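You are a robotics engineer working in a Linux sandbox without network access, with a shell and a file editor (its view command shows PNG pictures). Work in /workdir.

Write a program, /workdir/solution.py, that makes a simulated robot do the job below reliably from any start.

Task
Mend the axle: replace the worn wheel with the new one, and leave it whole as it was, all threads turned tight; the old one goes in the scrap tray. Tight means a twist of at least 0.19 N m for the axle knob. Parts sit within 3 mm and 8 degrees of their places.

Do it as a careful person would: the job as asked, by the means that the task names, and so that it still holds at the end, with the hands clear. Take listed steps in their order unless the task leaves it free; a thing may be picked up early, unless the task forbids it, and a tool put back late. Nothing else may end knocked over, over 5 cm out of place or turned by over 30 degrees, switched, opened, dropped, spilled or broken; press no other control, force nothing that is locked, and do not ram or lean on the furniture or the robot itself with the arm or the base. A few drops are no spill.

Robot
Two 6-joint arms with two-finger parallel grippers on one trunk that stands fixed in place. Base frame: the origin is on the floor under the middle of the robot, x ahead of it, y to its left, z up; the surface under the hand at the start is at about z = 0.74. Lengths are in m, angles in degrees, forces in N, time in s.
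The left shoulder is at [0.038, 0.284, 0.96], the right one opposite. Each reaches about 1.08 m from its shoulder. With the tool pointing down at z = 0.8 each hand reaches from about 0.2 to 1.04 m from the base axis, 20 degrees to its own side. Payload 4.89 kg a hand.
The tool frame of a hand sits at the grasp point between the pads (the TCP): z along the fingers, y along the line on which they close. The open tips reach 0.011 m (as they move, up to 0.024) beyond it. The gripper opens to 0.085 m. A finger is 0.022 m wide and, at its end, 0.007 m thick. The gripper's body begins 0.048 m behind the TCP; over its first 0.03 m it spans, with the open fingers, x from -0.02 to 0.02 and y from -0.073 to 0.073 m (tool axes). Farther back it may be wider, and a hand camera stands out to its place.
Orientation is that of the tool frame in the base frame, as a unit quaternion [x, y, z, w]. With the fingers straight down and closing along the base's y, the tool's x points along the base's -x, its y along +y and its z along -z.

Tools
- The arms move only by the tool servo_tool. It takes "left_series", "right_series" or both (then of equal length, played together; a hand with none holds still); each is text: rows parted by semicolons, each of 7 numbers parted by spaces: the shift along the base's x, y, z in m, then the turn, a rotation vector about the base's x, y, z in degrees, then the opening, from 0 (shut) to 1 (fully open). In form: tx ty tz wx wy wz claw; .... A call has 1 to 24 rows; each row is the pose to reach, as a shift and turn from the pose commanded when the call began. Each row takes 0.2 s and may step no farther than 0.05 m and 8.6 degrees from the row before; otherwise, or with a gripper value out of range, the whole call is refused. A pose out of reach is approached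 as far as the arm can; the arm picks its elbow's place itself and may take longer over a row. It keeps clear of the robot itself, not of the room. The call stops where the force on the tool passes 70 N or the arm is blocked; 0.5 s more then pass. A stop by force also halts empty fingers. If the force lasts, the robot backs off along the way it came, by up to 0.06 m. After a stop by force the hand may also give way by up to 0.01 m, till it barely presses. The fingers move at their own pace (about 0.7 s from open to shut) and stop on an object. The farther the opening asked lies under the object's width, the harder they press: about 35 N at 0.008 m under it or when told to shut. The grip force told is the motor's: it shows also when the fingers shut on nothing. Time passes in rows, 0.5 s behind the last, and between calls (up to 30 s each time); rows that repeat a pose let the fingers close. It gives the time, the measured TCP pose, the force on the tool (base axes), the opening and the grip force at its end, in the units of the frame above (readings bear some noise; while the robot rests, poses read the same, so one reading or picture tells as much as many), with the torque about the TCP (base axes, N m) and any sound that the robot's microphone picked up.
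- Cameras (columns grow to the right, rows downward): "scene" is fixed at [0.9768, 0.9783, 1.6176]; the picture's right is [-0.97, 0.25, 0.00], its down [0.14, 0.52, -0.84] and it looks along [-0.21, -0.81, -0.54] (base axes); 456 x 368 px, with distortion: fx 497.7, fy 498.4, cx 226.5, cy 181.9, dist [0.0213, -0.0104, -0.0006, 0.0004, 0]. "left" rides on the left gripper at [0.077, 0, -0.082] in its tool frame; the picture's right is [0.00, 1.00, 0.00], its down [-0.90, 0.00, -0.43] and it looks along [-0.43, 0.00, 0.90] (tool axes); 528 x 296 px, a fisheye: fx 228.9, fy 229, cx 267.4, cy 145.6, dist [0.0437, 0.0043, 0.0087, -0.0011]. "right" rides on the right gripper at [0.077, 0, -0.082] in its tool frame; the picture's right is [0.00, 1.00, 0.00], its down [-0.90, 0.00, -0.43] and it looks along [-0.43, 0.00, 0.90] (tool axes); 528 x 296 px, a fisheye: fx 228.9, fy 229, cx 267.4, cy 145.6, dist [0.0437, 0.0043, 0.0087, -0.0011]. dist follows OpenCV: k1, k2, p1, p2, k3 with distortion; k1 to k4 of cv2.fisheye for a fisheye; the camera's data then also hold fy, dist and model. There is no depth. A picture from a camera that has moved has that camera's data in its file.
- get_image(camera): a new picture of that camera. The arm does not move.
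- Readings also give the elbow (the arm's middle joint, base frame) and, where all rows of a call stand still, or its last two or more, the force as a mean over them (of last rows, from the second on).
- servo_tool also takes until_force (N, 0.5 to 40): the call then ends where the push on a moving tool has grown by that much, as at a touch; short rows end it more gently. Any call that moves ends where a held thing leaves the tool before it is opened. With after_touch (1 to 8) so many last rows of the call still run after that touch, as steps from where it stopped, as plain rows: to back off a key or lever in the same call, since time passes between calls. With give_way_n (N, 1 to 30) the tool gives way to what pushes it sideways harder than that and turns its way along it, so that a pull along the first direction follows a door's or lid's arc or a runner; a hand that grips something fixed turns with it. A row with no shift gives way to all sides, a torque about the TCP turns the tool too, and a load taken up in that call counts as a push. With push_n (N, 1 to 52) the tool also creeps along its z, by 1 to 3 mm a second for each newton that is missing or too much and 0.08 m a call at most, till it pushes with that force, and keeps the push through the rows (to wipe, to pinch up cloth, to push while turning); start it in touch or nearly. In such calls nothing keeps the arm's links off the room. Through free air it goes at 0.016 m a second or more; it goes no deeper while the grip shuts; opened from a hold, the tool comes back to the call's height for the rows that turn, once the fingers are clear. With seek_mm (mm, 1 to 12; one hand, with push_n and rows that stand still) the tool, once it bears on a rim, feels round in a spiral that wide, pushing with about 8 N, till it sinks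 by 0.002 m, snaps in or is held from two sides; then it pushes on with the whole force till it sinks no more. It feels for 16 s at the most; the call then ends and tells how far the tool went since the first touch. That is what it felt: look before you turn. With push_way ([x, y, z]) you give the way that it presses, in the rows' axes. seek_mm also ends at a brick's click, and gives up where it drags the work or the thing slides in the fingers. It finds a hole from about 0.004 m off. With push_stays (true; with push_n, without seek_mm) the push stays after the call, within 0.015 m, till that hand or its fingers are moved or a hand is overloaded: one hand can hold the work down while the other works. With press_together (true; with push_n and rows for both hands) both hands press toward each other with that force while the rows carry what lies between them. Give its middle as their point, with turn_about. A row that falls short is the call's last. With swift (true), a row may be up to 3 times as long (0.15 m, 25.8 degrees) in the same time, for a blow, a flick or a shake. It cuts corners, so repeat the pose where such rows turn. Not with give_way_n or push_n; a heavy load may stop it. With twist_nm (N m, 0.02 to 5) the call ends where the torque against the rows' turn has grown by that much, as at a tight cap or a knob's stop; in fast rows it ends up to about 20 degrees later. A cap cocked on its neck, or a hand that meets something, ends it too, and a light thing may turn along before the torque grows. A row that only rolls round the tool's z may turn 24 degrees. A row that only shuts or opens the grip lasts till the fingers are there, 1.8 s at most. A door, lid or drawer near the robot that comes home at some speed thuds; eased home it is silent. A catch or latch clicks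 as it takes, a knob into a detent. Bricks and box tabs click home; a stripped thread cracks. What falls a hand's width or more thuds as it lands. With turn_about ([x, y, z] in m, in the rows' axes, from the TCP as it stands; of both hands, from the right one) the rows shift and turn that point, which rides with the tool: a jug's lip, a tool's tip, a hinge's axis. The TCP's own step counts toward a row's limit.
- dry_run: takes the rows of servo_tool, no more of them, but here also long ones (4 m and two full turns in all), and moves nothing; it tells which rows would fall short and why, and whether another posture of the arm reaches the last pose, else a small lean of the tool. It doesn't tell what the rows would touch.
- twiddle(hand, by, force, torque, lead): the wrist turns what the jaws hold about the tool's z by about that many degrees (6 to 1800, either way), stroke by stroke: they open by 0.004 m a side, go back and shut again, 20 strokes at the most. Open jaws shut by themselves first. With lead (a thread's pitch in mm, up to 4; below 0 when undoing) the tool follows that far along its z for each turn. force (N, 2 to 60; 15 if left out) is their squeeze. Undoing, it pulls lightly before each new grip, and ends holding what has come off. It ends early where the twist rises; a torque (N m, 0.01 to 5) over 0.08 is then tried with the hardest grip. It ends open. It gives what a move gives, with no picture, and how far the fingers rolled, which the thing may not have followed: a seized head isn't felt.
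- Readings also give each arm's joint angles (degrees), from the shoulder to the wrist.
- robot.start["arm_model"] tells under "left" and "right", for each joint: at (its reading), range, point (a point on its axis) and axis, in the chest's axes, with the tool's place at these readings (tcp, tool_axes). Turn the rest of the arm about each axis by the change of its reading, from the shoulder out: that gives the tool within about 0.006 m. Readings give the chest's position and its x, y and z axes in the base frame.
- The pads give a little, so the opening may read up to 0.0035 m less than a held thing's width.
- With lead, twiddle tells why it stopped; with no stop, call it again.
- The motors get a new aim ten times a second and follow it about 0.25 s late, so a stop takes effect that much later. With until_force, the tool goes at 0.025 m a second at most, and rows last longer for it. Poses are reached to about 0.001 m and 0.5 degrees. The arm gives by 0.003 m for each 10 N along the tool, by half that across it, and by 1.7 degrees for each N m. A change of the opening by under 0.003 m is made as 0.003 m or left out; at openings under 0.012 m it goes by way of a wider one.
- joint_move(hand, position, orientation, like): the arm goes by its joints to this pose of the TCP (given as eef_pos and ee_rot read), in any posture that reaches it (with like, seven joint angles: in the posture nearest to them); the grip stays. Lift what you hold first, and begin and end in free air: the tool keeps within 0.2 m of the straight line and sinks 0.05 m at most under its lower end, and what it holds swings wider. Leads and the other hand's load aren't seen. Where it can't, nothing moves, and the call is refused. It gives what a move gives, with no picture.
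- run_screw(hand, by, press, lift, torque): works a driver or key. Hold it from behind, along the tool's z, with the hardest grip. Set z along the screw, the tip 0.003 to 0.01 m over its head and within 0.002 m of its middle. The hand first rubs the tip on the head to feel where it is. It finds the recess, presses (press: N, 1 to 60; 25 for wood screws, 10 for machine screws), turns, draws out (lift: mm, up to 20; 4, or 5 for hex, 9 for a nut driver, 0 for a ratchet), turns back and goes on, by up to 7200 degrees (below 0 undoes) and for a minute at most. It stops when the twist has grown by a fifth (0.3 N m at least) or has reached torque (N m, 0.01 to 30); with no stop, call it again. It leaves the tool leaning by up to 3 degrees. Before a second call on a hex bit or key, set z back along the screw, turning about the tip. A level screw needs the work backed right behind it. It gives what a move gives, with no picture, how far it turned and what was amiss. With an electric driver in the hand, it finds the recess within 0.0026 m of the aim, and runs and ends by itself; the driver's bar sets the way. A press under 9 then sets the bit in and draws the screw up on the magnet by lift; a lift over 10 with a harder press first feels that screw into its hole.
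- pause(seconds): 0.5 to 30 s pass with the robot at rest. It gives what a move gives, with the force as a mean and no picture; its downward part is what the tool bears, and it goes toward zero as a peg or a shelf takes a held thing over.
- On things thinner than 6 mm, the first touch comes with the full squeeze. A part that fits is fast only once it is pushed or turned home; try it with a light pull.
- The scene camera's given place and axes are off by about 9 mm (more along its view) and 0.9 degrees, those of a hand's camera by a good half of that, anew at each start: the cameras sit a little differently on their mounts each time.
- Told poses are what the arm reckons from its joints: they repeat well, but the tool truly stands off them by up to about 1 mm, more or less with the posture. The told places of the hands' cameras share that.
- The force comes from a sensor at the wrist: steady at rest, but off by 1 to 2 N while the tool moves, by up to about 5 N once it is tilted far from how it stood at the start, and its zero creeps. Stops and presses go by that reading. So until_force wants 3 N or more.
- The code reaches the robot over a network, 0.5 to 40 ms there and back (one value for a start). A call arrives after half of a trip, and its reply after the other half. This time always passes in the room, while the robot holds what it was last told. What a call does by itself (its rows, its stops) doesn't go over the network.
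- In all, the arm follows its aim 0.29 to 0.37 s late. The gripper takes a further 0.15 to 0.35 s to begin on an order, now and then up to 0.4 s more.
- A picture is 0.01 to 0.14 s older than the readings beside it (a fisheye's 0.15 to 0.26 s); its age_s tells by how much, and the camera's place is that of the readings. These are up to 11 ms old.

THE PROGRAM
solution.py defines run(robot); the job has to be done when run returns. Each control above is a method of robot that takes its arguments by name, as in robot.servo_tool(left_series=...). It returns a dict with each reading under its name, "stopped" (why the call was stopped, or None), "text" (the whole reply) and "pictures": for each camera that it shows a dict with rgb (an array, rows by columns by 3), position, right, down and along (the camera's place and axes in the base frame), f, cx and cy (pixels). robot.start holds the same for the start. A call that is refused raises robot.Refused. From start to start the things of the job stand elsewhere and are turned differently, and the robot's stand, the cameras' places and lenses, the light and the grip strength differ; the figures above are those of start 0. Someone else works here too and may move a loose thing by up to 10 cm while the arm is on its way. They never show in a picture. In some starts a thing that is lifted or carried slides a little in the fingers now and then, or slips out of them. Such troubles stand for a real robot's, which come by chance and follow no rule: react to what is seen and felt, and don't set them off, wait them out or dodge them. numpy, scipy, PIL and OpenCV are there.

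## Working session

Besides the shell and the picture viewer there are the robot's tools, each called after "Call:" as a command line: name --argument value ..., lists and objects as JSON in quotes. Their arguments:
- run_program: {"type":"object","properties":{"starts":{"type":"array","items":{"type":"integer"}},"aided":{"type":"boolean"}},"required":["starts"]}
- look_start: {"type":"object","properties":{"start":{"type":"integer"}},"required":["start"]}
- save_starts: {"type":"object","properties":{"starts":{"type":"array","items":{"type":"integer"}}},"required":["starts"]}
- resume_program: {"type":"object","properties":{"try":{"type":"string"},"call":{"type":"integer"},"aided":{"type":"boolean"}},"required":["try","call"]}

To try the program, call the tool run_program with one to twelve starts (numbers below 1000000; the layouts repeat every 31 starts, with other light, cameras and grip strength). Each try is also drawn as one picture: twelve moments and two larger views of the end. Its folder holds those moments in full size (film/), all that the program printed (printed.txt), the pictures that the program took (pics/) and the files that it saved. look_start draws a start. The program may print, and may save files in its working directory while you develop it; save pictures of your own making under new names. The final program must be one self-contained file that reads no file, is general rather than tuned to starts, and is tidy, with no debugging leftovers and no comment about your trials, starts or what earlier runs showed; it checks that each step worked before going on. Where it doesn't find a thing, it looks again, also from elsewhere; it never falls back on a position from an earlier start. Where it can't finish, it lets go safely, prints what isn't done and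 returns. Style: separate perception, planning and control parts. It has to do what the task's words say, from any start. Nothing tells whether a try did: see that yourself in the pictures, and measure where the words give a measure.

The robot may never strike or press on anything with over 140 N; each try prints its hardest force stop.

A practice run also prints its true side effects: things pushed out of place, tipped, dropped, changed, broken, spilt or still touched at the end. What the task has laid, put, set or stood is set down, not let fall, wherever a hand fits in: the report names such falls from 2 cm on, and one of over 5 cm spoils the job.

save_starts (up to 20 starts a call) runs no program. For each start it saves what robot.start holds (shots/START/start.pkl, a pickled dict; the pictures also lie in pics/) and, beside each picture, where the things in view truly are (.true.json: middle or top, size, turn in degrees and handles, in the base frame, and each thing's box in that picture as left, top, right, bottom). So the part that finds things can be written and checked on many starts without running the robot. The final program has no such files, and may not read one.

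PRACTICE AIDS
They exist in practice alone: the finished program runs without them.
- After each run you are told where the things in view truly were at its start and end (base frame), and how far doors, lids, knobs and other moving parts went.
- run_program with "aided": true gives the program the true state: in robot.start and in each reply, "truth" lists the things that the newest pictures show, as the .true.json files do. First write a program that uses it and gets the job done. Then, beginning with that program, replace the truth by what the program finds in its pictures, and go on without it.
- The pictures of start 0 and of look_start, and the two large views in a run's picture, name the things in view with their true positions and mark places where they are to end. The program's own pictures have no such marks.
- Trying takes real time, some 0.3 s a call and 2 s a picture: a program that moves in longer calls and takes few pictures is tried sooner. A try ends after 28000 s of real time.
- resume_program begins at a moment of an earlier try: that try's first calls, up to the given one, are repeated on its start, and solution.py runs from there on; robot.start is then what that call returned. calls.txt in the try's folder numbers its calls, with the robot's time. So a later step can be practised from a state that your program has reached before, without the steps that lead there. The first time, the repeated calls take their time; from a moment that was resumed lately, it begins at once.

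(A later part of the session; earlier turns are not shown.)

```bash
cd /workdir; cat mock.py; cat build.sh; cat sab.py
```

```text
"""Runs the whole job logic against a kinematic stand-in for the robot on random layouts (no pictures)."""
import pickle, glob, sys, time, traceback
import numpy as np
G = {'__name__': 'sol'}
import types; M = types.ModuleType('sol'); sys.modules['sol'] = M; G = M.__dict__
exec(''.join(open(f).read() for f in sorted(glob.glob('src/*.py'))), G)
for k, v in list(G.items()):
    if not k.startswith('__') and k != 'run': globals()[k] = v
np.set_printoptions(precision=3, suppress=True, linewidth=200)
START = pickle.load(open('shots/0/start.pkl', 'rb'))
VERBOSE = False
LOG = []
def note(*a):
    LOG.append(a)
    if VERBOSE: print(*a)
G['note'] = note
G['print'] = lambda *a: (note('PRINT', *a), S.prints.append(a[0]))

def layout(rng):
    while True:
        sg = rng.choice([-1, 1]); axle = np.array([rng.choice([.6, .65, .7, .75, .8, .85, .85]), sg * rng.choice([.05, .1, .15, .2])])
        if sg < 0 and axle[0] < .7: continue
        yaw = -90 * sg + rng.uniform(-22, 22); lx, ly = rng.uniform(-.2, .23), rng.uniform(-.41, -.18)
        if np.hypot(lx, ly) < .222: continue
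        leaf = np.r_[axle - (lx * heading(yaw) + ly * heading(yaw + 90))[:2], yaw]
        if not .45 < leaf[0] < 1.3: continue
        w = World(axle=axle, jig=np.r_[axle, 0], leaflet=leaf, tray=np.r_[axle + [rng.uniform(-.2, .13), -sg * rng.uniform(.17, .35)], rng.uniform(-90, 90)])
        wheel = np.r_[axle + [rng.uniform(-.23, .14), -sg * rng.uniform(-.04, .28)], .749]
        t = lift(w.tray[:2], .745)
        if leaflet_distance(w.on_axle(.002), w) < .08 or leaflet_distance(t, w) < .11 or leaflet_distance(wheel, w) < .06: continue
        if tray_distance(wheel, w) < .045 or jig_distance(wheel, w) < .06 or jig_distance(t, w) < .1: continue
        if any(min(np.hypot(p[0] - .038, abs(p[1]) - .284) for p in [q]) > .99 for q in (wheel, t)): continue
        w.parts = [Part(s, z, 'axle', w.on_axle(z + s.height / 2)) for s, z in STACK] + [Part(WHEEL, .072, 'table', wheel)]
        worn = w.parts[rng.choice([2, 2, 2, 2, 2, 2, 2, 2, 4, 0, 6]) if ANYWORN else 2]; worn.shape = WORN_WHEEL; w.parts[-1].seat = worn.seat
        return w

class Sim:
    Refused = ValueError
    def __init__(s, w, rng):
        s.w, s.rng, s.prints, s.calls = w, rng, [], 0
        s.L = {k: Linkage(START, k) for k in ('left', 'right')}
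        s.pos = {k: np.array([rng.uniform(.47, .56), sg * rng.uniform(.17, .26), rng.uniform(1.11, 1.22)]) for k, sg in (('left', 1), ('right', -1))}
        s.rot = {k: Rotation.from_quat([0, 1, 0, 0]) for k in s.pos}
        s.width = dict(left=.085, right=.085); s.held = dict(left=None, right=None); s.twist = dict(left=0., right=0.)
        s.turn = 2160.; s.worst = {}; s.short = 0; s.events = []
        s.start = {**START, **s.reply(None)}; s.start['pictures'] = {k: s.pic(k) for k in ('scene', 'left', 'right')}
    def pose(s, k, pos=None, rot=None):
        _, y, z = (s.rot[k] if rot is None else rot).as_matrix().T
        yaw = np.degrees(np.arctan2(-y[0], y[1]))
        return np.r_[s.pos[k] if pos is None else pos, yaw, np.degrees(np.arctan2(z @ heading(yaw), -z[2]))]
    def pic(s, k):
        if k == 'scene': return dict(position=np.array([.9768, .9783, 1.6176]), along=np.array([-.21, -.81, -.54]))
        return dict(position=s.pos[k] + s.rot[k].apply(CAMERA), along=s.rot[k].apply([-.43, 0, .9]))
    def reply(s, stopped):
        s.calls += 1
        if s.calls > 2500: raise RuntimeError('too many calls')
        r = dict(stopped=stopped)
        for k in s.pos:
            r.update({f'{k}_eef_pos': s.pos[k].copy(), f'{k}_ee_rot': s.rot[k].as_quat(), f'{k}_width': s.width[k], f'{k}_wrist_torque': [0, 0, s.twist[k]]})
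        return r
    def pause(s, seconds): return s.reply(None)
    def get_image(s, camera): return dict(pictures={camera: s.pic(camera)})
    def support(s, p, c):
        w = s.w
        if np.linalg.norm(c[:2] - w.axle) < .003:
            if p.shape is KNOB: return w.table + STACK[-1][1] + THREAD_LENGTH
            return w.table + max([.04] + [q.seat + q.shape.height for q in w.parts if q.place == 'axle'])
        return w.ground(c)
    def floor(s, k):
        """How far the hand can still sink."""
        pose, w, knob = s.pose(k), s.w, s.w.parts[7]
        if s.held[k] is not None:
            p = s.held[k][0]
            return p.centre[2] - middle_height(p.shape, p.axis) - s.support(p, p.centre)
        if s.width[k] < .005 and knob.place == 'axle' and np.linalg.norm(pose[:2] - w.axle) < .02:
            return pose[2] - tip_reach(0) - knob.centre[2] - KNOB.height / 2
        return 1
    def jaws(s, k, want):
        w = s.w
        if s.held[k] is not None:
            p = s.held[k][0]
            if want < p.shape.width: return
            gap = s.floor(k); s.held[k] = None; s.twist[k] = 0.
            if p.place == 'hand':
                if gap > .003: s.events.append(f'FALL {p.shape.name} {gap:.3f}')
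                p.centre = p.centre - gap * UP
                p.place = 'axle' if np.linalg.norm(p.centre[:2] - w.axle) < .003 else 'tray' if w.in_tray(p.centre) else 'table'
        for p in sorted(w.parts, key=lambda p: np.linalg.norm(s.pos[k] + s.rot[k].apply([0, 0, .017]) - p.centre))[:1]:
            inside = s.rot[k].inv().apply(p.centre - s.pos[k])
            if want < p.shape.width <= s.width[k] and abs(inside[0]) < .016 and abs(inside[1]) < .01 and -.01 < inside[2] < .03:
                s.held[k] = (p, inside * [1, 0, 1], s.rot[k].inv().apply(p.axis)); s.width[k] = p.shape.width; return
        s.width[k] = want
    def watch(s, k):
        w = s.w; pose = s.pose(k)
        b = s.L[k].balls(pose[None], hand_balls(s.width[k]))[1][0]; pts, r = b[:, :3], b[:, 3]
        o = 'left' if k == 'right' else 'right'; ob = s.L[o].balls(s.pose(o)[None], hand_balls(s.width[o]))[1][0]
        d = dict(leaflet=(leaflet_distance(pts, w) - r).min(), tray=(tray_distance(pts, w, True) - r).min(), jig=(jig_distance(pts, w) - r).min(),
                 table=(pts[:, 2] - r - w.table)[18:].min(), arm=(np.linalg.norm(pts[:, None] - ob[:, :3], axis=-1) - r[:, None] - ob[:, 3]).min())
        tip = s.pos[k] + s.rot[k].apply([0, 0, .017])
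        d['parts'] = min([1] + [(cylinder_distance(pts, p.centre, p.axis, p.shape.radius, p.shape.height) - r).min() for p in w.loose_parts() if np.linalg.norm(tip[:2] - p.centre[:2]) > .02])
        for n, v in d.items():
            if v < s.worst.get(n, (9,))[0]: s.worst[n] = (v, s.calls)
    def servo_tool(s, until_force=None, push_n=None, twist_nm=None, seek_mm=None, push_way=None, **series):
        (k, text), = series.items(); k = k.split('_')[0]; w = s.w
        rows = np.array([[float(x) for x in r.split()] for r in text.split(';')]); assert 1 <= len(rows) <= 24
        p0, r0 = s.pos[k], s.rot[k]; last = np.zeros(7)
        for row in rows:
            turn = Rotation.from_rotvec(row[3:6], degrees=True) * Rotation.from_rotvec(last[3:6], degrees=True).inv()
            rollonly = np.linalg.norm(row[:3] - last[:3]) < 1e-4 and abs(abs(unit(turn.as_rotvec()) @ s.rot[k].apply([0, 0, 1])) - 1) < .01
            assert np.linalg.norm(row[:3] - last[:3]) <= .05 and np.degrees(turn.magnitude()) <= (24 if rollonly else 8.6), 'refused'
            last = row
            pos, rot = p0 + row[:3], Rotation.from_rotvec(row[3:6], degrees=True) * r0
            s.jaws(k, row[6] * .085)
            if s.L[k]._solve(s.pose(k, pos, rot)[None])[0][0] < -.02:
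                s.short += 1; note('SHORT', k, s.pose(k, pos, rot)); continue
            held = s.held[k]
            if held and held[0].shape is KNOB and held[0].place == 'axle':
                knob = held[0]; a = np.degrees(turn.as_rotvec()[2]); stop = None
                if s.turn > 0 and pos[2] > s.pos[k][2] + .001: return s.reply('force')
                if abs(a) > .01:
                    if twist_nm and s.turn - a > 2155: rot = Rotation.from_rotvec([0, 0, s.turn - 2155], degrees=True) * s.rot[k]; a = s.turn - 2155; stop = 'twist'
                    s.turn = max(s.turn - a, 0); s.twist[k] = max(s.turn - 2150, 0) * .03
                    knob.centre = w.on_axle(STACK[-1][1] + KNOB.height / 2 + THREAD_LENGTH * max(1 - s.turn / 2160, 0)); s.rot[k] = rot; s.watch(k)
                    if stop: return s.reply(stop)
                    continue
            s.pos[k], s.rot[k] = pos, rot
            if held:
                p = held[0]; c = pos + rot.apply(held[1])
                if np.linalg.norm(c - p.centre) > .0015: p.place = 'hand'
                p.centre, p.axis = c, rot.apply(held[2])
            gap = s.floor(k)
            if gap < -1e-4 and row[2] < -1e-4:
                s.pos[k] = pos - gap * UP
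                if held: held[0].centre = held[0].centre - gap * UP
                if not until_force: s.events.append('RAM')
                return s.reply('force')
            s.watch(k)
            if held and not until_force and held[0].place == 'hand' and held[0].shape.radius > .02 and s.rng.random() < SLIP:
                p = held[0]; s.held[k] = None; s.width[k] = row[6] * .085; s.scatter(p, .0, .12, True); s.events.append('slip'); return s.reply('left')
        if not until_force and s.rng.random() < MOVE and len(rows) > 3 and s.held[k] is None:
            loose = [p for p in w.parts if p.place == 'table' and np.linalg.norm((p.centre - s.pos[k])[:2]) < .015 and .04 < (s.pos[k] - p.centre)[2] < .08]
            if loose: s.scatter(loose[s.rng.integers(len(loose))], .05, .1, False); s.events.append('moved')
        return s.reply(None)
    def scatter(s, p, lo, hi, fall):
        w = s.w
        for n in range(1000):
            axis = heading(s.rng.uniform(0, 360)) if fall and s.rng.random() < .15 else UP.copy()
            c = lift(p.centre[:2] + s.rng.uniform(lo, hi + n * 1e-3) * heading(s.rng.uniform(0, 360))[:2], w.table + middle_height(p.shape, axis))
            gaps = [leaflet_distance(lift(c[:2], .741), w), tray_distance(c, w), jig_distance(c, w)] + [np.linalg.norm(c - q.centre) - q.shape.radius for q in w.loose_parts(but=p)]
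            if min(gaps) > p.shape.radius + (.003 if fall else .02): break
        p.centre, p.axis, p.place = c, axis, 'table'; note('SCATTER', p.shape.name, c, axis)

class MockView:
    def __init__(s, picture, mount=None, fingers=None):
        s.position, s.along = picture['position'], picture['along']
        s.parts = [replace(p, centre=p.centre.copy()) for p in S.w.parts]
    def remount(s, mount): pass
    def sees(s, p): return 1. * (unit(p - s.position) @ s.along > .6)
    def shown(s, shape): return [p for p in s.parts if p.shape is shape and s.sees(p.centre) and in_sight(s.position, p.centre, S.w)]
def noise(*sd): return S.rng.normal(0, sd)
def near(views, shape, guess, reach):
    ps = [p for p in views[0].shown(shape) if np.abs(p.centre - guess)[:2].max() <= reach + .002 and abs(p.centre[2] - guess[2]) < .02]
    return min(ps, key=lambda p: np.linalg.norm(p.centre - guess)) if ps else None
def m_find_near(views, shape, guess, axis, reach):
    p = near(views, shape, guess, reach)
    if p is None: return guess, axis, .1
    return p.centre + (noise(.005, .005, 0) if reach > .04 else 0), p.axis, .8
def m_any(view, shape, guess, reach, world): return m_find_near([view], shape, guess, UP, reach)
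def m_identify(views, part, guess, world):
    p = near(views[1:], part.shape, guess, .015)
    return None if p is None else (p.centre.copy(), p.axis.copy())
def m_strays(view, world, part, least=0):
    return [p.centre + noise(.003, .003, 0) for p in view.shown(part.shape) if p.place in ('table', 'tray') and not any(np.linalg.norm(q.centre - p.centre) < .02 for q in world.loose_parts(but=part))]
def m_bare(views, world):
    w = S.w; spots = w.on_axle(0) + lift(grid(span(0.45, 0.025), span(0.45, 0.025)), 0)
    gaps = np.min([leaflet_distance(spots + .001 * UP, w), tray_distance(spots, w), jig_distance(spots, w)] + [np.linalg.norm(spots - p.centre, axis=1) - .026 for p in w.loose_parts()], 0)
    return spots[(gaps > .07) & (np.linalg.norm(spots[:, :2] - w.axle, axis=1) > .125) & (spots[:, 0] > .3) & (spots[:, 0] < 1.1) & (np.abs(spots[:, 1]) < .5)]
G.update(View=MockView, find_near=m_find_near, find_any_way_up=m_any, identify=m_identify, find_strays=m_strays, bare_table=m_bare,
         find_axle=lambda v, t: S.w.axle + noise(.008, .008), find_jig=lambda v, w: np.r_[w.axle, 0],
         find_leaflet=lambda v, w: S.w.leaflet + (noise(.01, .01, 3) if len(v) < 5 else noise(.003, .003, 1)),
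         find_tray=lambda v, w: S.w.tray + noise(.001, .001, 1), find_slide=lambda *a: 0., calibrate=lambda v, p: (np.zeros(6), S.w.parts[7].centre.copy(), 0),
         wear=lambda v, p: 1. * any(q.shape is WORN_WHEEL and q.seat == p.seat for q in S.w.parts))
ANYWORN, SLIP, MOVE = True, .004, .15
def one(seed):
    global S
    rng = np.random.default_rng(seed); S = Sim(layout(rng), rng); w = S.w; t0 = time.time(); LOG.clear()
    desc = f'axle {w.axle} leaf {w.leaflet} {local(w.on_axle(0), w.leaflet, .74)[:2]} tray {w.tray} wheel {w.parts[-1].centre[:2]} worn {w.parts[-1].seat}'
    try: G['run'](S)
    except Exception: S.prints.append(traceback.format_exc())
    ok = all((p.place == 'tray') if p.shape is WORN_WHEEL else p.place == 'axle' and abs(p.centre[2] - w.table - p.seat - p.shape.height / 2) < .001 for p in w.parts) and S.turn > 2157
    bad = {k: (round(float(v[0]), 4), v[1]) for k, v in S.worst.items() if v[0] < dict(leaflet=.005, arm=.01, table=.0).get(k, -.003)}
    odd = [p for p in S.prints if not any(x in p for x in ('is mended', 'not where it was', 'way: left'))]
    flag = not ok or bad or S.short or odd or any(e[0].isupper() for e in S.events)
    print(seed, 'ok' if ok else 'FAIL', S.calls, '%.0fs' % (time.time() - t0), *S.events, *([desc, bad, 'short', S.short, *dict.fromkeys(odd)] if flag else []), flush=True)
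if __name__ == '__main__':
    if len(sys.argv) == 2: VERBOSE = True; one(int(sys.argv[1]))
    else:
        for seed in range(*map(int, sys.argv[1:])): one(seed)
#!/bin/bash
# build.sh            dev build;  build.sh RUN CALL  dev build that replays RUN up to CALL;  build.sh final
cd /workdir
if [ "$1" = final ]; then python3 strip_notes.py; exit; fi
cat src/*.py dev.py > solution.py
if [ -n "$1" ]; then echo "RESUME = ('/workdir/runs/$1/log.pkl', $2)" >> solution.py; else echo "RESUME = None" >> solution.py; fi

# ---- development only: let go of carried parts now and then, to practise the recovery
_RNG = []
_move = Arm.move
_DROPS = []
def _sab_move(self, goal, step=0.04, **options):
    if not _RNG: _RNG.append(np.random.default_rng(int(abs(self.robot.start['left_eef_pos'][0]) * 1e5) + SAB_SEED))
    rng = _RNG[0]
    if self.hold is not None and not options and len(_DROPS) < SAB_MAX and np.linalg.norm(goal[:3] - self.pose[:3]) > 0.06 and rng.random() < SAB_P.get(self.hold.part.shape.name, 0):
        _move(self, self.pose + rng.uniform(0.05, 0.9) * (goal - self.pose))
        _DROPS.append(1); note('DROP', self.hold.part.shape.name, self.hold.centre(self.pose))
        was = self.opening; self.opening = self.hold.part.shape.width + 0.008
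        self._play(np.zeros((1, 6))); self.opening = was; self._play(np.zeros((1, 6)))
        self.stopped = 'the held thing left the tool'
        return False
    return _move(self, goal, step, **options)
Arm.move = _sab_move
SAB_SEED, SAB_MAX = 0, 3
SAB_P = {'wheel': .3, 'worn wheel': .4, 'short spacer': .0, 'long spacer': .0, 'knob': .0}
```

```bash
cd /workdir; cat src/00_head.py src/20_planning.py src/22_moves.py
```

```text
"""Mend the axle: undo the knob, unstack down to the worn wheel, scrap that wheel,
restack with the new one and turn the knob tight.

The file has five parts: the world model, perception, planning, control and the task.
Lengths are in metres, angles in degrees and forces in newtons, all in the base frame.
"""
from contextlib import suppress
from copy import copy
from dataclasses import dataclass, field, replace
from functools import lru_cache
from itertools import product

import cv2
import numpy as np
from scipy.optimize import least_squares
from scipy.spatial.transform import Rotation


# ======================================================================================
# World model
# ======================================================================================

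UP = np.array([0.0, 0.0, 1.0])


@dataclass(frozen=True)
class Shape:
    """A ring-shaped part: its size, its colour and the circles that show on its faces.

    A circle is (radius, channel, sign); sign is 1 where the channel is higher inside it.
    boss is the height of a narrower foot under the part's body.
    """
    name: str
    radius: float
    height: float
    colour: str
    circles: tuple
    rounding: float = 0.0
    boss: float = 0.0

    @property
    def width(self):
        return 2 * self.radius

    @property
    def ball(self):
        """The radius of the least ball that holds the part."""
        return np.hypot(self.radius, self.height / 2)


HUB = ((0.0067, "grey", -1), (0.0102, "grey", 1))
SPACER_END = ((0.0065, "grey", -1), (0.0107, "grey", 1))
WHEEL = Shape("wheel", 0.0256, 0.018, "yellow", HUB + ((0.0227, "yellow", -1),), 0.0042)
WORN_WHEEL = Shape("worn wheel", 0.025, 0.018, "brown", HUB, 0.003)
SHORT_SPACER = Shape("short spacer", 0.0107, 0.014, "grey", SPACER_END)
LONG_SPACER = Shape("long spacer", 0.0107, 0.028, "grey", SPACER_END)
KNOB = Shape("knob", 0.0161, 0.017, "orange", ((0.0053, "orange", -1), (0.0161, "orange", 1)), boss=0.0045)

# The whole axle from the bottom up, with the height of each part's underside over the table.
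STACK = ((WHEEL, 0.040), (SHORT_SPACER, 0.058), (WHEEL, 0.072), (LONG_SPACER, 0.090),
         (WHEEL, 0.118), (SHORT_SPACER, 0.136), (WHEEL, 0.150), (KNOB, 0.169))
KNOB_TOP = STACK[-1][1] + KNOB.height
AXLE_TIP = 0.1825
AXLE_RADIUS = 0.006
THREAD_LEAD = 0.0015
THREAD_LENGTH = 0.009
JIG_HALF = np.array([0.035, 0.07])
JIG_HEIGHT = 0.027
TRAY_HALF = np.array([0.063, 0.053])
TRAY_HEIGHT = 0.03
TRAY_FLOOR = 0.004
# The leaflet stands like a tent: its half width, and its front foot, ridge and back foot.
LEAFLET_HALF = 0.21
LEAFLET_SECTION = np.array([[-0.0965, 0.0], [0.0565, 0.265], [0.0965, 0.0]])
NOMINAL_TABLE = 0.74


class Mishap(Exception):
    """A step did not work; it may be tried again after a fresh look."""


class OutOfReach(Mishap):
    """The arm has no way to a place; nothing was moved."""


class GiveUp(Exception):
    """The job cannot be finished."""


@dataclass(eq=False)
class Part:
    """A part and what is known of it. place: axle, table, tray, hand or lost; axis points to its top."""
    shape: Shape
    seat: float
    place: str
    centre: np.ndarray
    axis: np.ndarray = field(default_factory=UP.copy)

    @property
    def upright(self):
        return self.axis[2] > 0.99


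@dataclass
class World:
    """Axle as x, y; jig, tray and leaflet as x, y, yaw."""
    table: float = NOMINAL_TABLE
    axle: np.ndarray = None
    jig: np.ndarray = None
    tray: np.ndarray = None
    leaflet: np.ndarray = None
    parts: list = field(default_factory=list)

    def on_axle(self, height):
        return np.array([*self.axle, self.table + height])

    def seated_centre(self, part):
        """Where a part comes to rest when it is put on the axle; the knob rests on its thread."""
        return self.on_axle(part.seat + part.shape.height / 2 + (THREAD_LENGTH if part.shape is KNOB else 0))

    def loose_parts(self, but=None):
        return [part for part in self.parts if part.place in ("table", "tray") and part is not but]

    def in_tray(self, points):
        return (np.abs(local(points, self.tray, self.table)[..., :2]) < TRAY_HALF).all(-1)

    def ground(self, point):
        """The height of the table, the jig or the tray's floor under a point."""
        if jig_distance(lift(point[:2], self.table), self) < -0.004:
            return self.table + JIG_HEIGHT
        return self.table + (TRAY_FLOOR if self.tray is not None and self.in_tray(point) else 0)


def unit(v):
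    return v / np.maximum(np.linalg.norm(v, axis=-1, keepdims=True), 1e-12)


def heading(yaw):
    """Level unit vector(s) at this yaw."""
    a = np.radians(yaw)
    return np.stack([np.cos(a), np.sin(a), np.zeros_like(a)], -1)


def lift(xy, z):
    return np.concatenate([xy, np.full_like(xy[..., :1], z)], -1)


def placed(points, poses, z):
    """Local points (K, 3) of things standing at poses (..., x y yaw), as (..., K, 3)."""
    poses = np.asarray(poses, float)[..., None, :]
    foot = np.concatenate([poses[..., :2], np.full_like(poses[..., :1], z)], -1)
    return (foot + points[:, :1] * heading(poses[..., 2])
            + points[:, 1:2] * heading(poses[..., 2] + 90) + points[:, 2:] * UP)


def local(points, pose, z):
    """Base points in the frame of a thing standing at pose (x, y, yaw)."""
    axes = np.array([heading(pose[2]), heading(pose[2] + 90), UP])
    return (points - [pose[0], pose[1], z]) @ axes.T


def grid(*axes):
    return np.stack(np.meshgrid(*axes, indexing="ij"), -1).reshape(-1, len(axes))


def span(half, step):
    n = int(round(half / step))
    return np.arange(-n, n + 1) * step


def box_distance(points, low, high):
    """Signed distance from points to an axis-aligned box."""
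    d = np.maximum(np.asarray(low) - points, points - np.asarray(high))
    return np.linalg.norm(np.maximum(d, 0), axis=-1) + np.minimum(d.max(-1), 0)


def middle_height(shape, axis):
    """How high a part's middle is over its lowest point."""
    return shape.height / 2 * np.abs(axis[..., 2]) + shape.radius * np.hypot(axis[..., 0], axis[..., 1])


def cylinder_distance(points, centre, axis, radius, height):
    along = (points - centre) @ axis
    across = np.linalg.norm(points - centre - along[..., None] * axis, axis=-1)
    return box_distance(np.stack([across, along], -1), [-radius, -height / 2], [radius, height / 2])


def leaflet_distance(points, world):
    p = local(points, world.leaflet, world.table)
    q = p[..., 1:]
    gaps, inside = [], True
    for a, b in zip(LEAFLET_SECTION, np.roll(LEAFLET_SECTION, -1, 0)):
        edge = b - a
        t = np.clip((q - a) @ edge / (edge @ edge), 0, 1)
        gaps.append(np.linalg.norm(q - a - t[..., None] * edge, axis=-1))
        inside = inside & ((q - a) @ [edge[1], -edge[0]] >= 0)
    section = np.min(gaps, 0) * np.where(inside, -1, 1)
    d = np.stack([section, np.abs(p[..., 0]) - LEAFLET_HALF], -1)
    return np.linalg.norm(np.maximum(d, 0), axis=-1) + np.minimum(d.max(-1), 0)


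def jig_distance(points, world):
    return box_distance(local(points, world.jig, world.table), [*-JIG_HALF, -1], [*JIG_HALF, JIG_HEIGHT])


def tray_distance(points, world, hollow=False):
    p = local(points, world.tray, world.table)
    outer = box_distance(p, [*-TRAY_HALF, -1], [*TRAY_HALF, TRAY_HEIGHT])
    if not hollow:
        return outer
    inner = TRAY_HALF - 0.003
    return np.maximum(outer, -box_distance(p, [*-inner, -1], [*inner, 1]))


def in_sight(eyes, points, world):
    """Whether neither the leaflet nor the axle's stack stands between eyes and points."""
    rays = np.linspace(*np.broadcast_arrays(points, eyes), 60)[1:]
    gaps = cylinder_distance(rays, world.on_axle(AXLE_TIP / 2), UP, WHEEL.radius, AXLE_TIP - 0.01)
    gaps = np.where(np.linalg.norm(points[..., :2] - world.axle, axis=-1) < AXLE_RADIUS, 1, gaps)
    if world.leaflet is not None:
        gaps = np.minimum(gaps, leaflet_distance(rays, world))
    return gaps.min(0) > 0.003


# ======================================================================================
# Planning
# ======================================================================================
# A pose is (x, y, z, yaw, pitch) of the TCP. The jaws always close along a level line. At
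# pitch 0 the fingers point down; at a positive pitch they lean toward the yaw's heading,
# with the camera on their underside.

FULL_OPENING = 0.085
FINGER_HALF = 0.011
CAMERA = np.array([0.077, 0, -0.082])
SLANT = 35.0        # the pitch at which the axle passes the palm
TIP_GAP = 0.002     # between the fingertips and whatever the gripped part stands on
JAW_PLAY = 0.020    # how much wider than a part the jaws open to take it
LEAFLET_BERTH = 0.02
AMPLE = 0.022       # a clearance beyond which more is no better
HOVER = 0.05        # from how high over a grip the hand comes straight down
YAWS = np.arange(-180.0, 180, 7.5)


def tool_axes(poses):
    """Rotation matrices (..., 3, 3) of the tool."""
    poses = np.asarray(poses, float)
    ahead, left = heading(poses[..., 3]), heading(poses[..., 3] + 90)
    pitch = np.radians(poses[..., 4:5])
    z = np.sin(pitch) * ahead - np.cos(pitch) * UP
    return np.stack([np.cross(left, z), left, z], -1)


def shifted(pose, shift):
    return pose + np.r_[shift, 0, 0]


def tip_reach(opening):
    """How far the fingertips reach beyond the TCP: they swing forward as they close."""
    return np.sqrt(0.0575 ** 2 - (opening / 2 - 0.0055) ** 2) - 0.033


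def hand_balls(opening):
    """Balls (x, y, z, radius) in tool axes that cover the hand; the fingers' come first."""
    tip, y = tip_reach(opening), opening / 2
    finger = [(x, y + 0.004, tip - 0.005, 0.005) for x in (-0.006, 0.006)]
    finger += [(x, y + 0.006, tip - 0.017, 0.007) for x in (-0.005, 0.005)]
    finger += [(0, y + 0.010, tip - 0.033, 0.014), (0, y + 0.016, tip - 0.052, 0.018),
               (0, 0.04 + 0.45 * y, -0.06, 0.019), (0, 0.02, -0.068, 0.022), (0, 0.045, -0.085, 0.022)]
    finger = np.array(finger)
    body = [(0, 0, -0.105, 0.045), (0, 0, -0.145, 0.047), (-0.052, 0, -0.118, 0.03),
            (0.083, 0, -0.094, 0.025), (0.055, 0, -0.112, 0.016)]
    return np.vstack([finger, finger * [1, -1, 1, 1], body])


FINGER_BALLS = 18


def fingertip_drop(opening, pitch):
    """How far under the TCP the lowest corner of the fingertips is."""
    return FINGER_HALF * abs(np.sin(np.radians(pitch))) + tip_reach(opening) * np.cos(np.radians(pitch))


def good_grip(shape, pitch):
    """Where the middle of an upright part lies in tool axes when it is well gripped at this pitch."""
    sin, cos = np.sin(np.radians(abs(pitch))), np.cos(np.radians(pitch))
    ahead = np.sign(pitch) * (tip_reach(shape.width) * sin - FINGER_HALF * cos + 0.003)
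    up = shape.height / 2 - TIP_GAP - fingertip_drop(shape.width, pitch)
    return np.array([ahead, 0, up]) @ tool_axes([0, 0, 0, 0, pitch])


def clear_opening(width, place):
    """The opening at which the jaws pass a part of this width at its place."""
    return width + (0.007 if place == "tray" else JAW_PLAY)


def poses_around(point, inside, yaws, pitch):
    """For each yaw, the pose at which a point lies at inside, in tool axes."""
    poses = grid([0.0], [0.0], [0.0], np.atleast_1d(yaws), [pitch])
    poses[:, :3] = point - tool_axes(poses) @ inside
    return poses


def line(start, end):
    """Poses close together from start to end; both may be stacks of poses."""
    change = np.abs(end - start).reshape(-1, 5).max(0)
    return np.linspace(start, end, int(max(np.linalg.norm(change[:3]) / 0.012, change[3:].max() / 5)) + 2)


class Linkage:
    """Inverse kinematics of one arm in its elbow-up posture."""

    def __init__(self, start, side):
        model = start["arm_model"][side]
        point = np.array(model["point"]) + start["chest position"]
        normal = np.array(model["axis"][1])
        flat = point - np.outer(point @ normal, normal)
        self.base = point[0]
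        self.home = np.array([0.45, 1.3 * self.base[1], NOMINAL_TABLE + 0.41, 0, 0])
        self.upper, self.fore = np.linalg.norm(flat[[3, 4]] - flat[[1, 3]], axis=1)
        self.wrist = abs((point[6] - point[5]) @ model["axis"][5])
        self.shoulder_offset, self.wrist_offset = (point[[1, 5]] - self.base) @ normal
        self.tool = (np.array(model["tcp"]) - model["point"][5]) @ np.array(model["tool_axes"][2])

    def bearing(self, point):
        """The heading of the arm's plane with the wrist at this point."""
        d = point - self.base
        distance = np.maximum(np.hypot(d[..., 0], d[..., 1]), 0.15)
        return np.degrees(np.arctan2(d[..., 1], d[..., 0]) - np.arcsin(self.wrist_offset / distance))

    def unwound(self, poses):
        """The same poses with each yaw written within half a turn of the arm's own heading."""
        poses = np.array(poses, float)
        middle = self.bearing(poses[..., :3] - self.tool * tool_axes(poses)[..., 2])
        poses[..., 3] = middle + (poses[..., 3] - middle + 180) % 360 - 180
        return poses

    def balls(self, poses, hand):
        """For poses (N, 5): the reach to spare and the balls of the hand and the arm."""
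        centres = poses[:, None, :3] + np.einsum("nij,kj->nki", tool_axes(poses), hand[:, :3])
        radii = np.broadcast_to(hand[:, 3:], centres[..., :1].shape)
        spare, arm = self._solve(poses)
        return spare, np.concatenate([np.concatenate([centres, radii], -1), arm], 1)

    def _solve(self, poses):
        axes = tool_axes(poses)
        z = axes[..., 2]
        wrist = poses[:, :3] - self.tool * z
        bearing = self.bearing(wrist)
        out, normal = heading(bearing), heading(bearing + 90)
        link = unit(np.cross(z, normal))
        corner = wrist - self.wrist * link
        r, h = ((corner - self.base) * out).sum(1), corner[:, 2] - self.base[2]
        stretch = np.hypot(r, h)
        lean = np.arctan2(h, r) + np.arccos(np.clip(
            (self.upper ** 2 + stretch ** 2 - self.fore ** 2) / (2 * self.upper * stretch), -1, 1))
        elbow = self.base + self.upper * (np.cos(lean)[:, None] * out + np.sin(lean)[:, None] * UP)
        joint = corner - self.wrist_offset * normal
        spare = np.min([4 * (self.upper + self.fore - 0.003 - stretch), r - 0.25,
                        0.93 - np.abs((z * normal).sum(1)),
                        np.arccos(np.clip((axes[..., 0] * link).sum(1), -1, 1)) - np.radians(12)], 0)
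        inward = self.shoulder_offset * normal
        capsules = ((self.base + inward, elbow + inward, 0.07, 4),
                    (elbow, joint, 0.05, 10),
                    (joint + 0.15 * (joint - corner), corner, 0.055, 4),
                    (corner - 0.02 * link, wrist + 0.02 * link, 0.055, 4),
                    (wrist - 0.02 * z, wrist + 0.06 * z, 0.05, 3))
        balls = [lift(np.linspace(a, b, n, axis=1), radius) for a, b, radius, n in capsules]
        return spare, np.concatenate(balls, 1)


@dataclass
class Hold:
    """A part in the jaws: its middle and its axis in tool axes, and the pitch at which it is set down.
< truncated lines 374-415 >
        self.parts = world.loose_parts(but=target) + [p for p in world.parts if p.place == "axle" and not at_axle]

    def clearance(self, poses):
        """The least gap or reach to spare at each pose (..., 5)."""
        world = self.world
        spare, balls = self.linkage.balls(poses.reshape(-1, 5), self.hand)
        points, radii = balls[..., :3], balls[..., 3]
        over_table = points[..., 2] - world.table
        over_table[:, :FINGER_BALLS] += 0.03
        gaps = [over_table, jig_distance(points, world)]
        if world.leaflet is not None:
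            gaps.append(leaflet_distance(points, world) - self.berth)
        if world.tray is not None:
            gaps.append(tray_distance(points, world, hollow=True))
        if not self.at_axle:
            gaps.append(cylinder_distance(points, world.on_axle(AXLE_TIP / 2), UP, AXLE_RADIUS, AXLE_TIP))
        gaps += [cylinder_distance(points, p.centre, p.axis, p.shape.radius, p.shape.height) for p in self.parts]
        near = box_distance(self.beside[:, :3], points.min((0, 1)), points.max((0, 1))) < 0.25
        gaps += [np.linalg.norm(points - ball[:3], axis=-1) - ball[3] - 0.02 for ball in self.beside[near]]
        return np.minimum(spare, (np.min(gaps, 0) - radii).min(1)).reshape(poses.shape[:-1])

    def best(self, poses, rise, least):
        """Of poses that are reached straight down from rise above, the best; None if none has the least clearance."""
        poses = self.linkage.unwound(poses)
        poses = poses[self.clearance(poses) >= least]
        if not len(poses):
            return None
        gaps = self.clearance(line(poses, shifted(poses, rise * UP))).min(0)
        wrung = np.abs(poses[:, 3] - self.linkage.bearing(poses[:, :3]))
        best = (np.minimum(gaps, AMPLE) - 1e-5 * wrung).argmax()
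        return poses[best] if gaps[best] >= least else None

    def route(self, start, goal):
        """Poses to pass on the way from start to goal, the goal last; None if there is no way."""
        ends = np.array([start, goal])
        tight = self.clearance(ends) - 0.003

        def free(poses):
            away = np.linalg.norm(poses[:, None, :3] - ends[:, :3], axis=-1)
            return self.clearance(poses) >= np.minimum((tight + 0.08 * away).min(1), AMPLE)

        if free(line(start, goal)).all():
            return [goal]
        random = np.random.default_rng(0)
        corners = np.vstack([ends, self.linkage.home])
        strewn = random.dirichlet([0.4, 0.4, 0.3], 1500) @ corners
        strewn += random.uniform([-0.15, -0.15, 0, -50, -15], [0.15, 0.15, 0.25, 50, 15], strewn.shape)
        strewn[:, 4] = np.clip(strewn[:, 4], corners[:, 4].min(), corners[:, 4].max())
        raised = [np.r_[pose[:2], ends[:, 2].max() + rise, pose[3:]] for rise in (0.01, 0.06, 0.15) for pose in ends]
        path = join_trees(start, goal, np.vstack([raised, strewn]), free)
        return None if path is None else shortened(shortened(path[::-1], free)[::-1], free)[1:]


def join_trees(start, goal, aims, free):
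    """Grow a tree of free ways from either end toward the aims until the two meet; the way found, or None."""
    def grow(tree, aim):
        way = min(tree, key=lambda way: np.linalg.norm((way[-1] - aim) * [1, 1, 1, 0.001, 0.001]))
        poses = line(way[-1], aim)
        reached = np.append(free(poses), False).argmin()
        tree += [way + [poses[k]] for k in range(reached - 1, 0, -6)[::-1]]
        return (tree[-1] if reached > 1 else way), reached == len(poses)

    trees = [[start]], [[goal]]
    for aim, first in product(aims, (0, 1)):
        way, _ = grow(trees[first], aim)
        back, met = grow(trees[1 - first], way[-1])
        if met:
            return (way + back[::-1])[::1 - 2 * first]
    return None


def shortened(path, free):
    """The same way with its corners cut wherever that is free."""
    poses = np.vstack([line(a, b)[:0:-3][::-1] for a, b in zip(path, path[1:])])
    short, passed = [path[0]], -1
    while passed < len(poses) - 1:
        reachable = (k for k in range(len(poses) - 1, passed, -1) if free(line(short[-1], poses[k])).all())
        passed = next(reachable, passed + 1)
        short.append(poses[passed])
    return short


@dataclass
class Move:
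    """One arm grips a part at pose and takes it to place; spot is where, if that is the table."""
    side: str
    pose: np.ndarray
    hold: Hold
    place: str = None
    spot: np.ndarray = None


class Planner:
    """Chooses arms, grips, viewpoints and resting places. The arm that is not at work is at home."""

    def __init__(self, world, start):
        self.world = world
        self.linkages = {side: Linkage(start, side) for side in ("left", "right")}
        self.sides = list(self.linkages)    # the arm that works at the axle comes first
        self.spots = np.empty((0, 3))       # of the table, where a part may be set down
        self.blocked = []                   # poses of grips on the way to which the hand met something

    def other(self, side):
        return self.sides[1 - self.sides.index(side)]

    def room(self, side, opening, **options):
        other = self.linkages[self.other(side)]
        beside = other.balls(other.home[None], hand_balls(FULL_OPENING))[1][0]
        return Room(self.world, self.linkages[side], beside, opening, **options)

    def choose_main_arm(self):
        """Put the arm first that can turn the knob farthest at one go; of two equals, the nearer one."""
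        def merit(side):
            return np.ptp(self.stroke(side)), -np.linalg.norm(self.linkages[side].base[:2] - self.world.axle)

        self.sides = sorted(self.sides, key=merit, reverse=True)

    def rise(self, place, centre, shape):
        """How far over its grip the hand is clear of a part's place."""
        if place == "axle":
            return self.world.table + AXLE_TIP + 0.035 - (centre[2] - shape.height / 2)
        return HOVER + (0.02 if place == "tray" else 0)

    @staticmethod
    def axle_pitches(part):
        if part.shape is KNOB:
            return (0.0,)
        return (0.0, SLANT) if AXLE_TIP - part.seat < 0.05 else (SLANT,)

    def grip(self, side, part, pitch, least, yaws=YAWS, by_faces=False):
        """The best grip for setting a part down at this pitch; None if none has the least clearance.

        At pitch 0, or by its faces, the part stays as it is. Otherwise a part that lies or
        leans is set down upright, and one that is upside down is set on its rim.
        """
        shape, axis = part.shape, part.axis
        width = shape.height if by_faces else shape.width
        stays, overturned = pitch == 0 or by_faces, axis[2] < -0.4
        lean = 0.0 if part.upright or stays else np.sign(pitch) * (np.degrees(np.arccos(axis[2])) - 90 * overturned)
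        if abs(axis[2]) < 0.99:
            either_way = stays or abs(axis[2]) < 0.1 and not shape.boss
            yaws = np.degrees(np.arctan2(axis[1], axis[0])) + 180 * ((pitch < 0) + np.arange(1 + either_way))
        poses = poses_around(part.centre, good_grip(shape, pitch), yaws + 90 * by_faces, pitch - lean)
        lowest = part.centre[2] - middle_height(shape, axis) + TIP_GAP + fingertip_drop(width, pitch - lean)
        poses[:, 2] = np.maximum(poses[:, 2], lowest)
        for blocked in self.blocked:
            turned = np.linalg.norm(tool_axes(poses) - tool_axes(blocked), axis=(1, 2)) > 0.5
            poses = poses[turned | (np.linalg.norm(poses[:, :3] - blocked[:3], axis=1) > 0.012)]
        room = self.room(side, clear_opening(width, part.place), target=part, at_axle=part.place == "axle",
                         berth=np.clip(2.5 * least, 0, LEAFLET_BERTH))
        pose = room.best(poses, self.rise(part.place, part.centre, shape), least) if len(poses) else None
        if pose is None:
            return None
        ends_upright = part.upright or not (stays or overturned)
        top = UP @ tool_axes([0, 0, 0, 0, pitch]) if ends_upright else axis @ tool_axes(pose)
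        return Move(side, pose, Hold(part, (part.centre - pose[:3]) @ tool_axes(pose), top, pitch, by_faces))

    def grips(self, part, least):
        """The ways to take a part, the preferred first; by its faces only if it lies with no room beside its rim."""
        if part.place == "axle":
            options = product(self.sides, self.axle_pitches(part))
        elif part.upright:
            options = product(self.sides, (0.0, SLANT, 20.0, -SLANT, -55.0))
        else:
            options = [*product(self.sides, (SLANT, 41.0, -49.0, -55.0)), *product(self.sides, (0.0,))]
        moves = [self.grip(side, part, pitch, least) for side, pitch in options]
        if not any(moves) and abs(part.axis[2]) < 0.15:
            moves = [self.grip(side, part, pitch, least, by_faces=True)
                     for side, pitch in product(self.sides, (0.0, 20.0, -20.0, SLANT, -SLANT))]
        return list(filter(None, moves))

    def release(self, side, hold, place, spot=None):
        """The pose at which a held part comes to rest at its place, or None."""
        world, shape = self.world, hold.part.shape
        if place == "axle":
            centres = [world.seated_centre(hold.part)]
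        elif place == "tray":
            centres = placed(grid([0, -0.02, 0.02], [0, -0.012, 0.012], [shape.height / 2]),
                             world.tray, world.table + TRAY_FLOOR)
        else:
            centres = [spot + hold.resting_height * UP]
        room = self.room(side, clear_opening(hold.width, place), target=hold.part, at_axle=place == "axle")
        poses = np.vstack([poses_around(centre, hold.middle, YAWS, hold.pitch) for centre in centres])
        return room.best(poses, self.rise(place, centres[0], shape), 0.002 if place == "tray" else 0.012)

    def direct_move(self, grips, goal):
        """The first of the grips with which a part goes to goal at one go, or None."""
        for move in grips:
            if goal == "axle" and move.hold.pitch not in self.axle_pitches(move.hold.part):
                continue
            if move.hold.resting_axis[2] > 0.99 and self.release(move.side, move.hold, goal) is not None:
                return replace(move, place=goal)
        return None

    def goes_on(self, hold, pose, goal):
        """Whether a part that is set down with the hand at pose can be taken on toward goal from there."""
        rested = replace(hold.part, place="table", centre=hold.centre(pose), axis=hold.axis(pose))
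        others = [part for part in self.world.parts if part is not hold.part]
        outlook = copy(self)
        outlook.world = replace(self.world, parts=others + [rested])
        if not rested.upright:
            return any(move.hold.pitch and not move.hold.by_faces for move in outlook.grips(rested, 0.01))
        return outlook.direct_move(outlook.grips(rested, 0.015), goal) is not None

    def move_aside(self, grips, goal):
        """The grip and the free spot of the table from which a part best goes on to goal, or None."""
        world, spots, part = self.world, self.spots, grips[0].hold.part
        room = [np.linalg.norm(spots[:, :2] - other.centre[:2], axis=1) - other.shape.radius
                for other in world.loose_parts(but=part)] + [tray_distance(spots, world), jig_distance(spots, world)]
        goal = "axle" if goal == "table" else goal
        aim = lift(world.axle if goal == "axle" else (world.axle + world.tray[:2]) / 2, world.table)
        cost = np.linalg.norm(spots - aim, axis=1)
        if world.leaflet is not None:
            room.append(leaflet_distance(spots, world))
            cost += 0.3 * (leaflet_distance(np.linspace(spots, aim, 30), world).min(0) < 0.02)
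        room = np.min(room, 0)
        cost += 3 * np.maximum(0.085 - room, 0)
        costs = [cost + 0.03 * rank + 0.1 * (move.side != grips[0].side)
                 + np.maximum(np.linalg.norm(spots - self.linkages[move.side].base, axis=1) - 0.75, 0)
                 for rank, move in enumerate(grips)]
        for rank, index in zip(*np.unravel_index(np.argsort(costs, axis=None), np.shape(costs))):
            move = grips[rank]
            pose = self.release(move.side, move.hold, "table", spots[index]) if room[index] > 0.05 else None
            if pose is not None and self.goes_on(move.hold, pose, goal):
                return replace(move, place="table", spot=spots[index])
        return None

    def strike_spot(self, spot):
        self.spots = self.spots[np.linalg.norm(self.spots - spot, axis=1) > 0.06]

    def next_move(self, part, goal):
        """The move that takes a part to goal, or else to a spot of the table on its way there."""
        for grips in filter(None, (self.grips(part, least) for least in (0.008, 0.004, 0.001, -0.002))):
            move = goal != "table" and self.direct_move(grips, goal) or self.move_aside(grips, goal)
            if move is not None:
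                return move
        raise Mishap(f"no arm has a way to move the {part.shape.name}")

    def viewpoints(self, side, point, insides, pitches, least):
        """Free poses from which the hand's camera sees a point, having it at one of insides in tool axes."""
        poses = np.vstack([poses_around(point, np.array(inside), YAWS[::2], pitch)
                           for inside, pitch in product(insides, pitches)])
        poses = self.linkages[side].unwound(poses)
        poses = poses[self.room(side, FULL_OPENING).clearance(poses) > least]
        return poses[in_sight(poses[:, :3] + tool_axes(poses) @ CAMERA, point, self.world)]

    def calibration_poses(self, side, point, count):
        """The viewpoints of a point that together tell the most about the camera's mount."""
        poses = self.viewpoints(side, point, ((0, 0, 0.065), (0.04, 0.06, 0.15), (0.04, -0.06, 0.15)), (0, 30), 0.03)
        if len(poses) < count:
            raise OutOfReach("there is no room to look from several sides")
        rows = [sight_rows(axes, (point - pose[:3]) @ axes - CAMERA)[1] for pose, axes in zip(poses, tool_axes(poses))]
        gains = np.einsum("nki,nkj->nij", rows, rows)
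        known, chosen = np.eye(9), []
        for _ in range(count):
            chosen.append(np.linalg.slogdet(known + gains)[1].argmax())
            known = known + gains[chosen[-1]]
        return sorted(poses[chosen], key=lambda pose: pose[3])

    def stroke(self, side):
        """The least and the greatest yaw of the longest free roll at the knob; equal if there is none."""
        point = self.world.on_axle(KNOB_TOP + THREAD_LENGTH)
        yaws = self.linkages[side].bearing(point) + span(160, 5)
        room = self.room(side, KNOB.width + JAW_PLAY, at_axle=True)
        free = room.clearance(grid(*point[:, None], yaws, [0.0])) > 0.012
        runs = np.split(np.arange(len(yaws)), np.flatnonzero(np.diff(free)) + 1)
        run = max(runs, key=lambda indices: free[indices].sum())
        return yaws[run[[0, -1]]] if free.any() else np.zeros(2)
```

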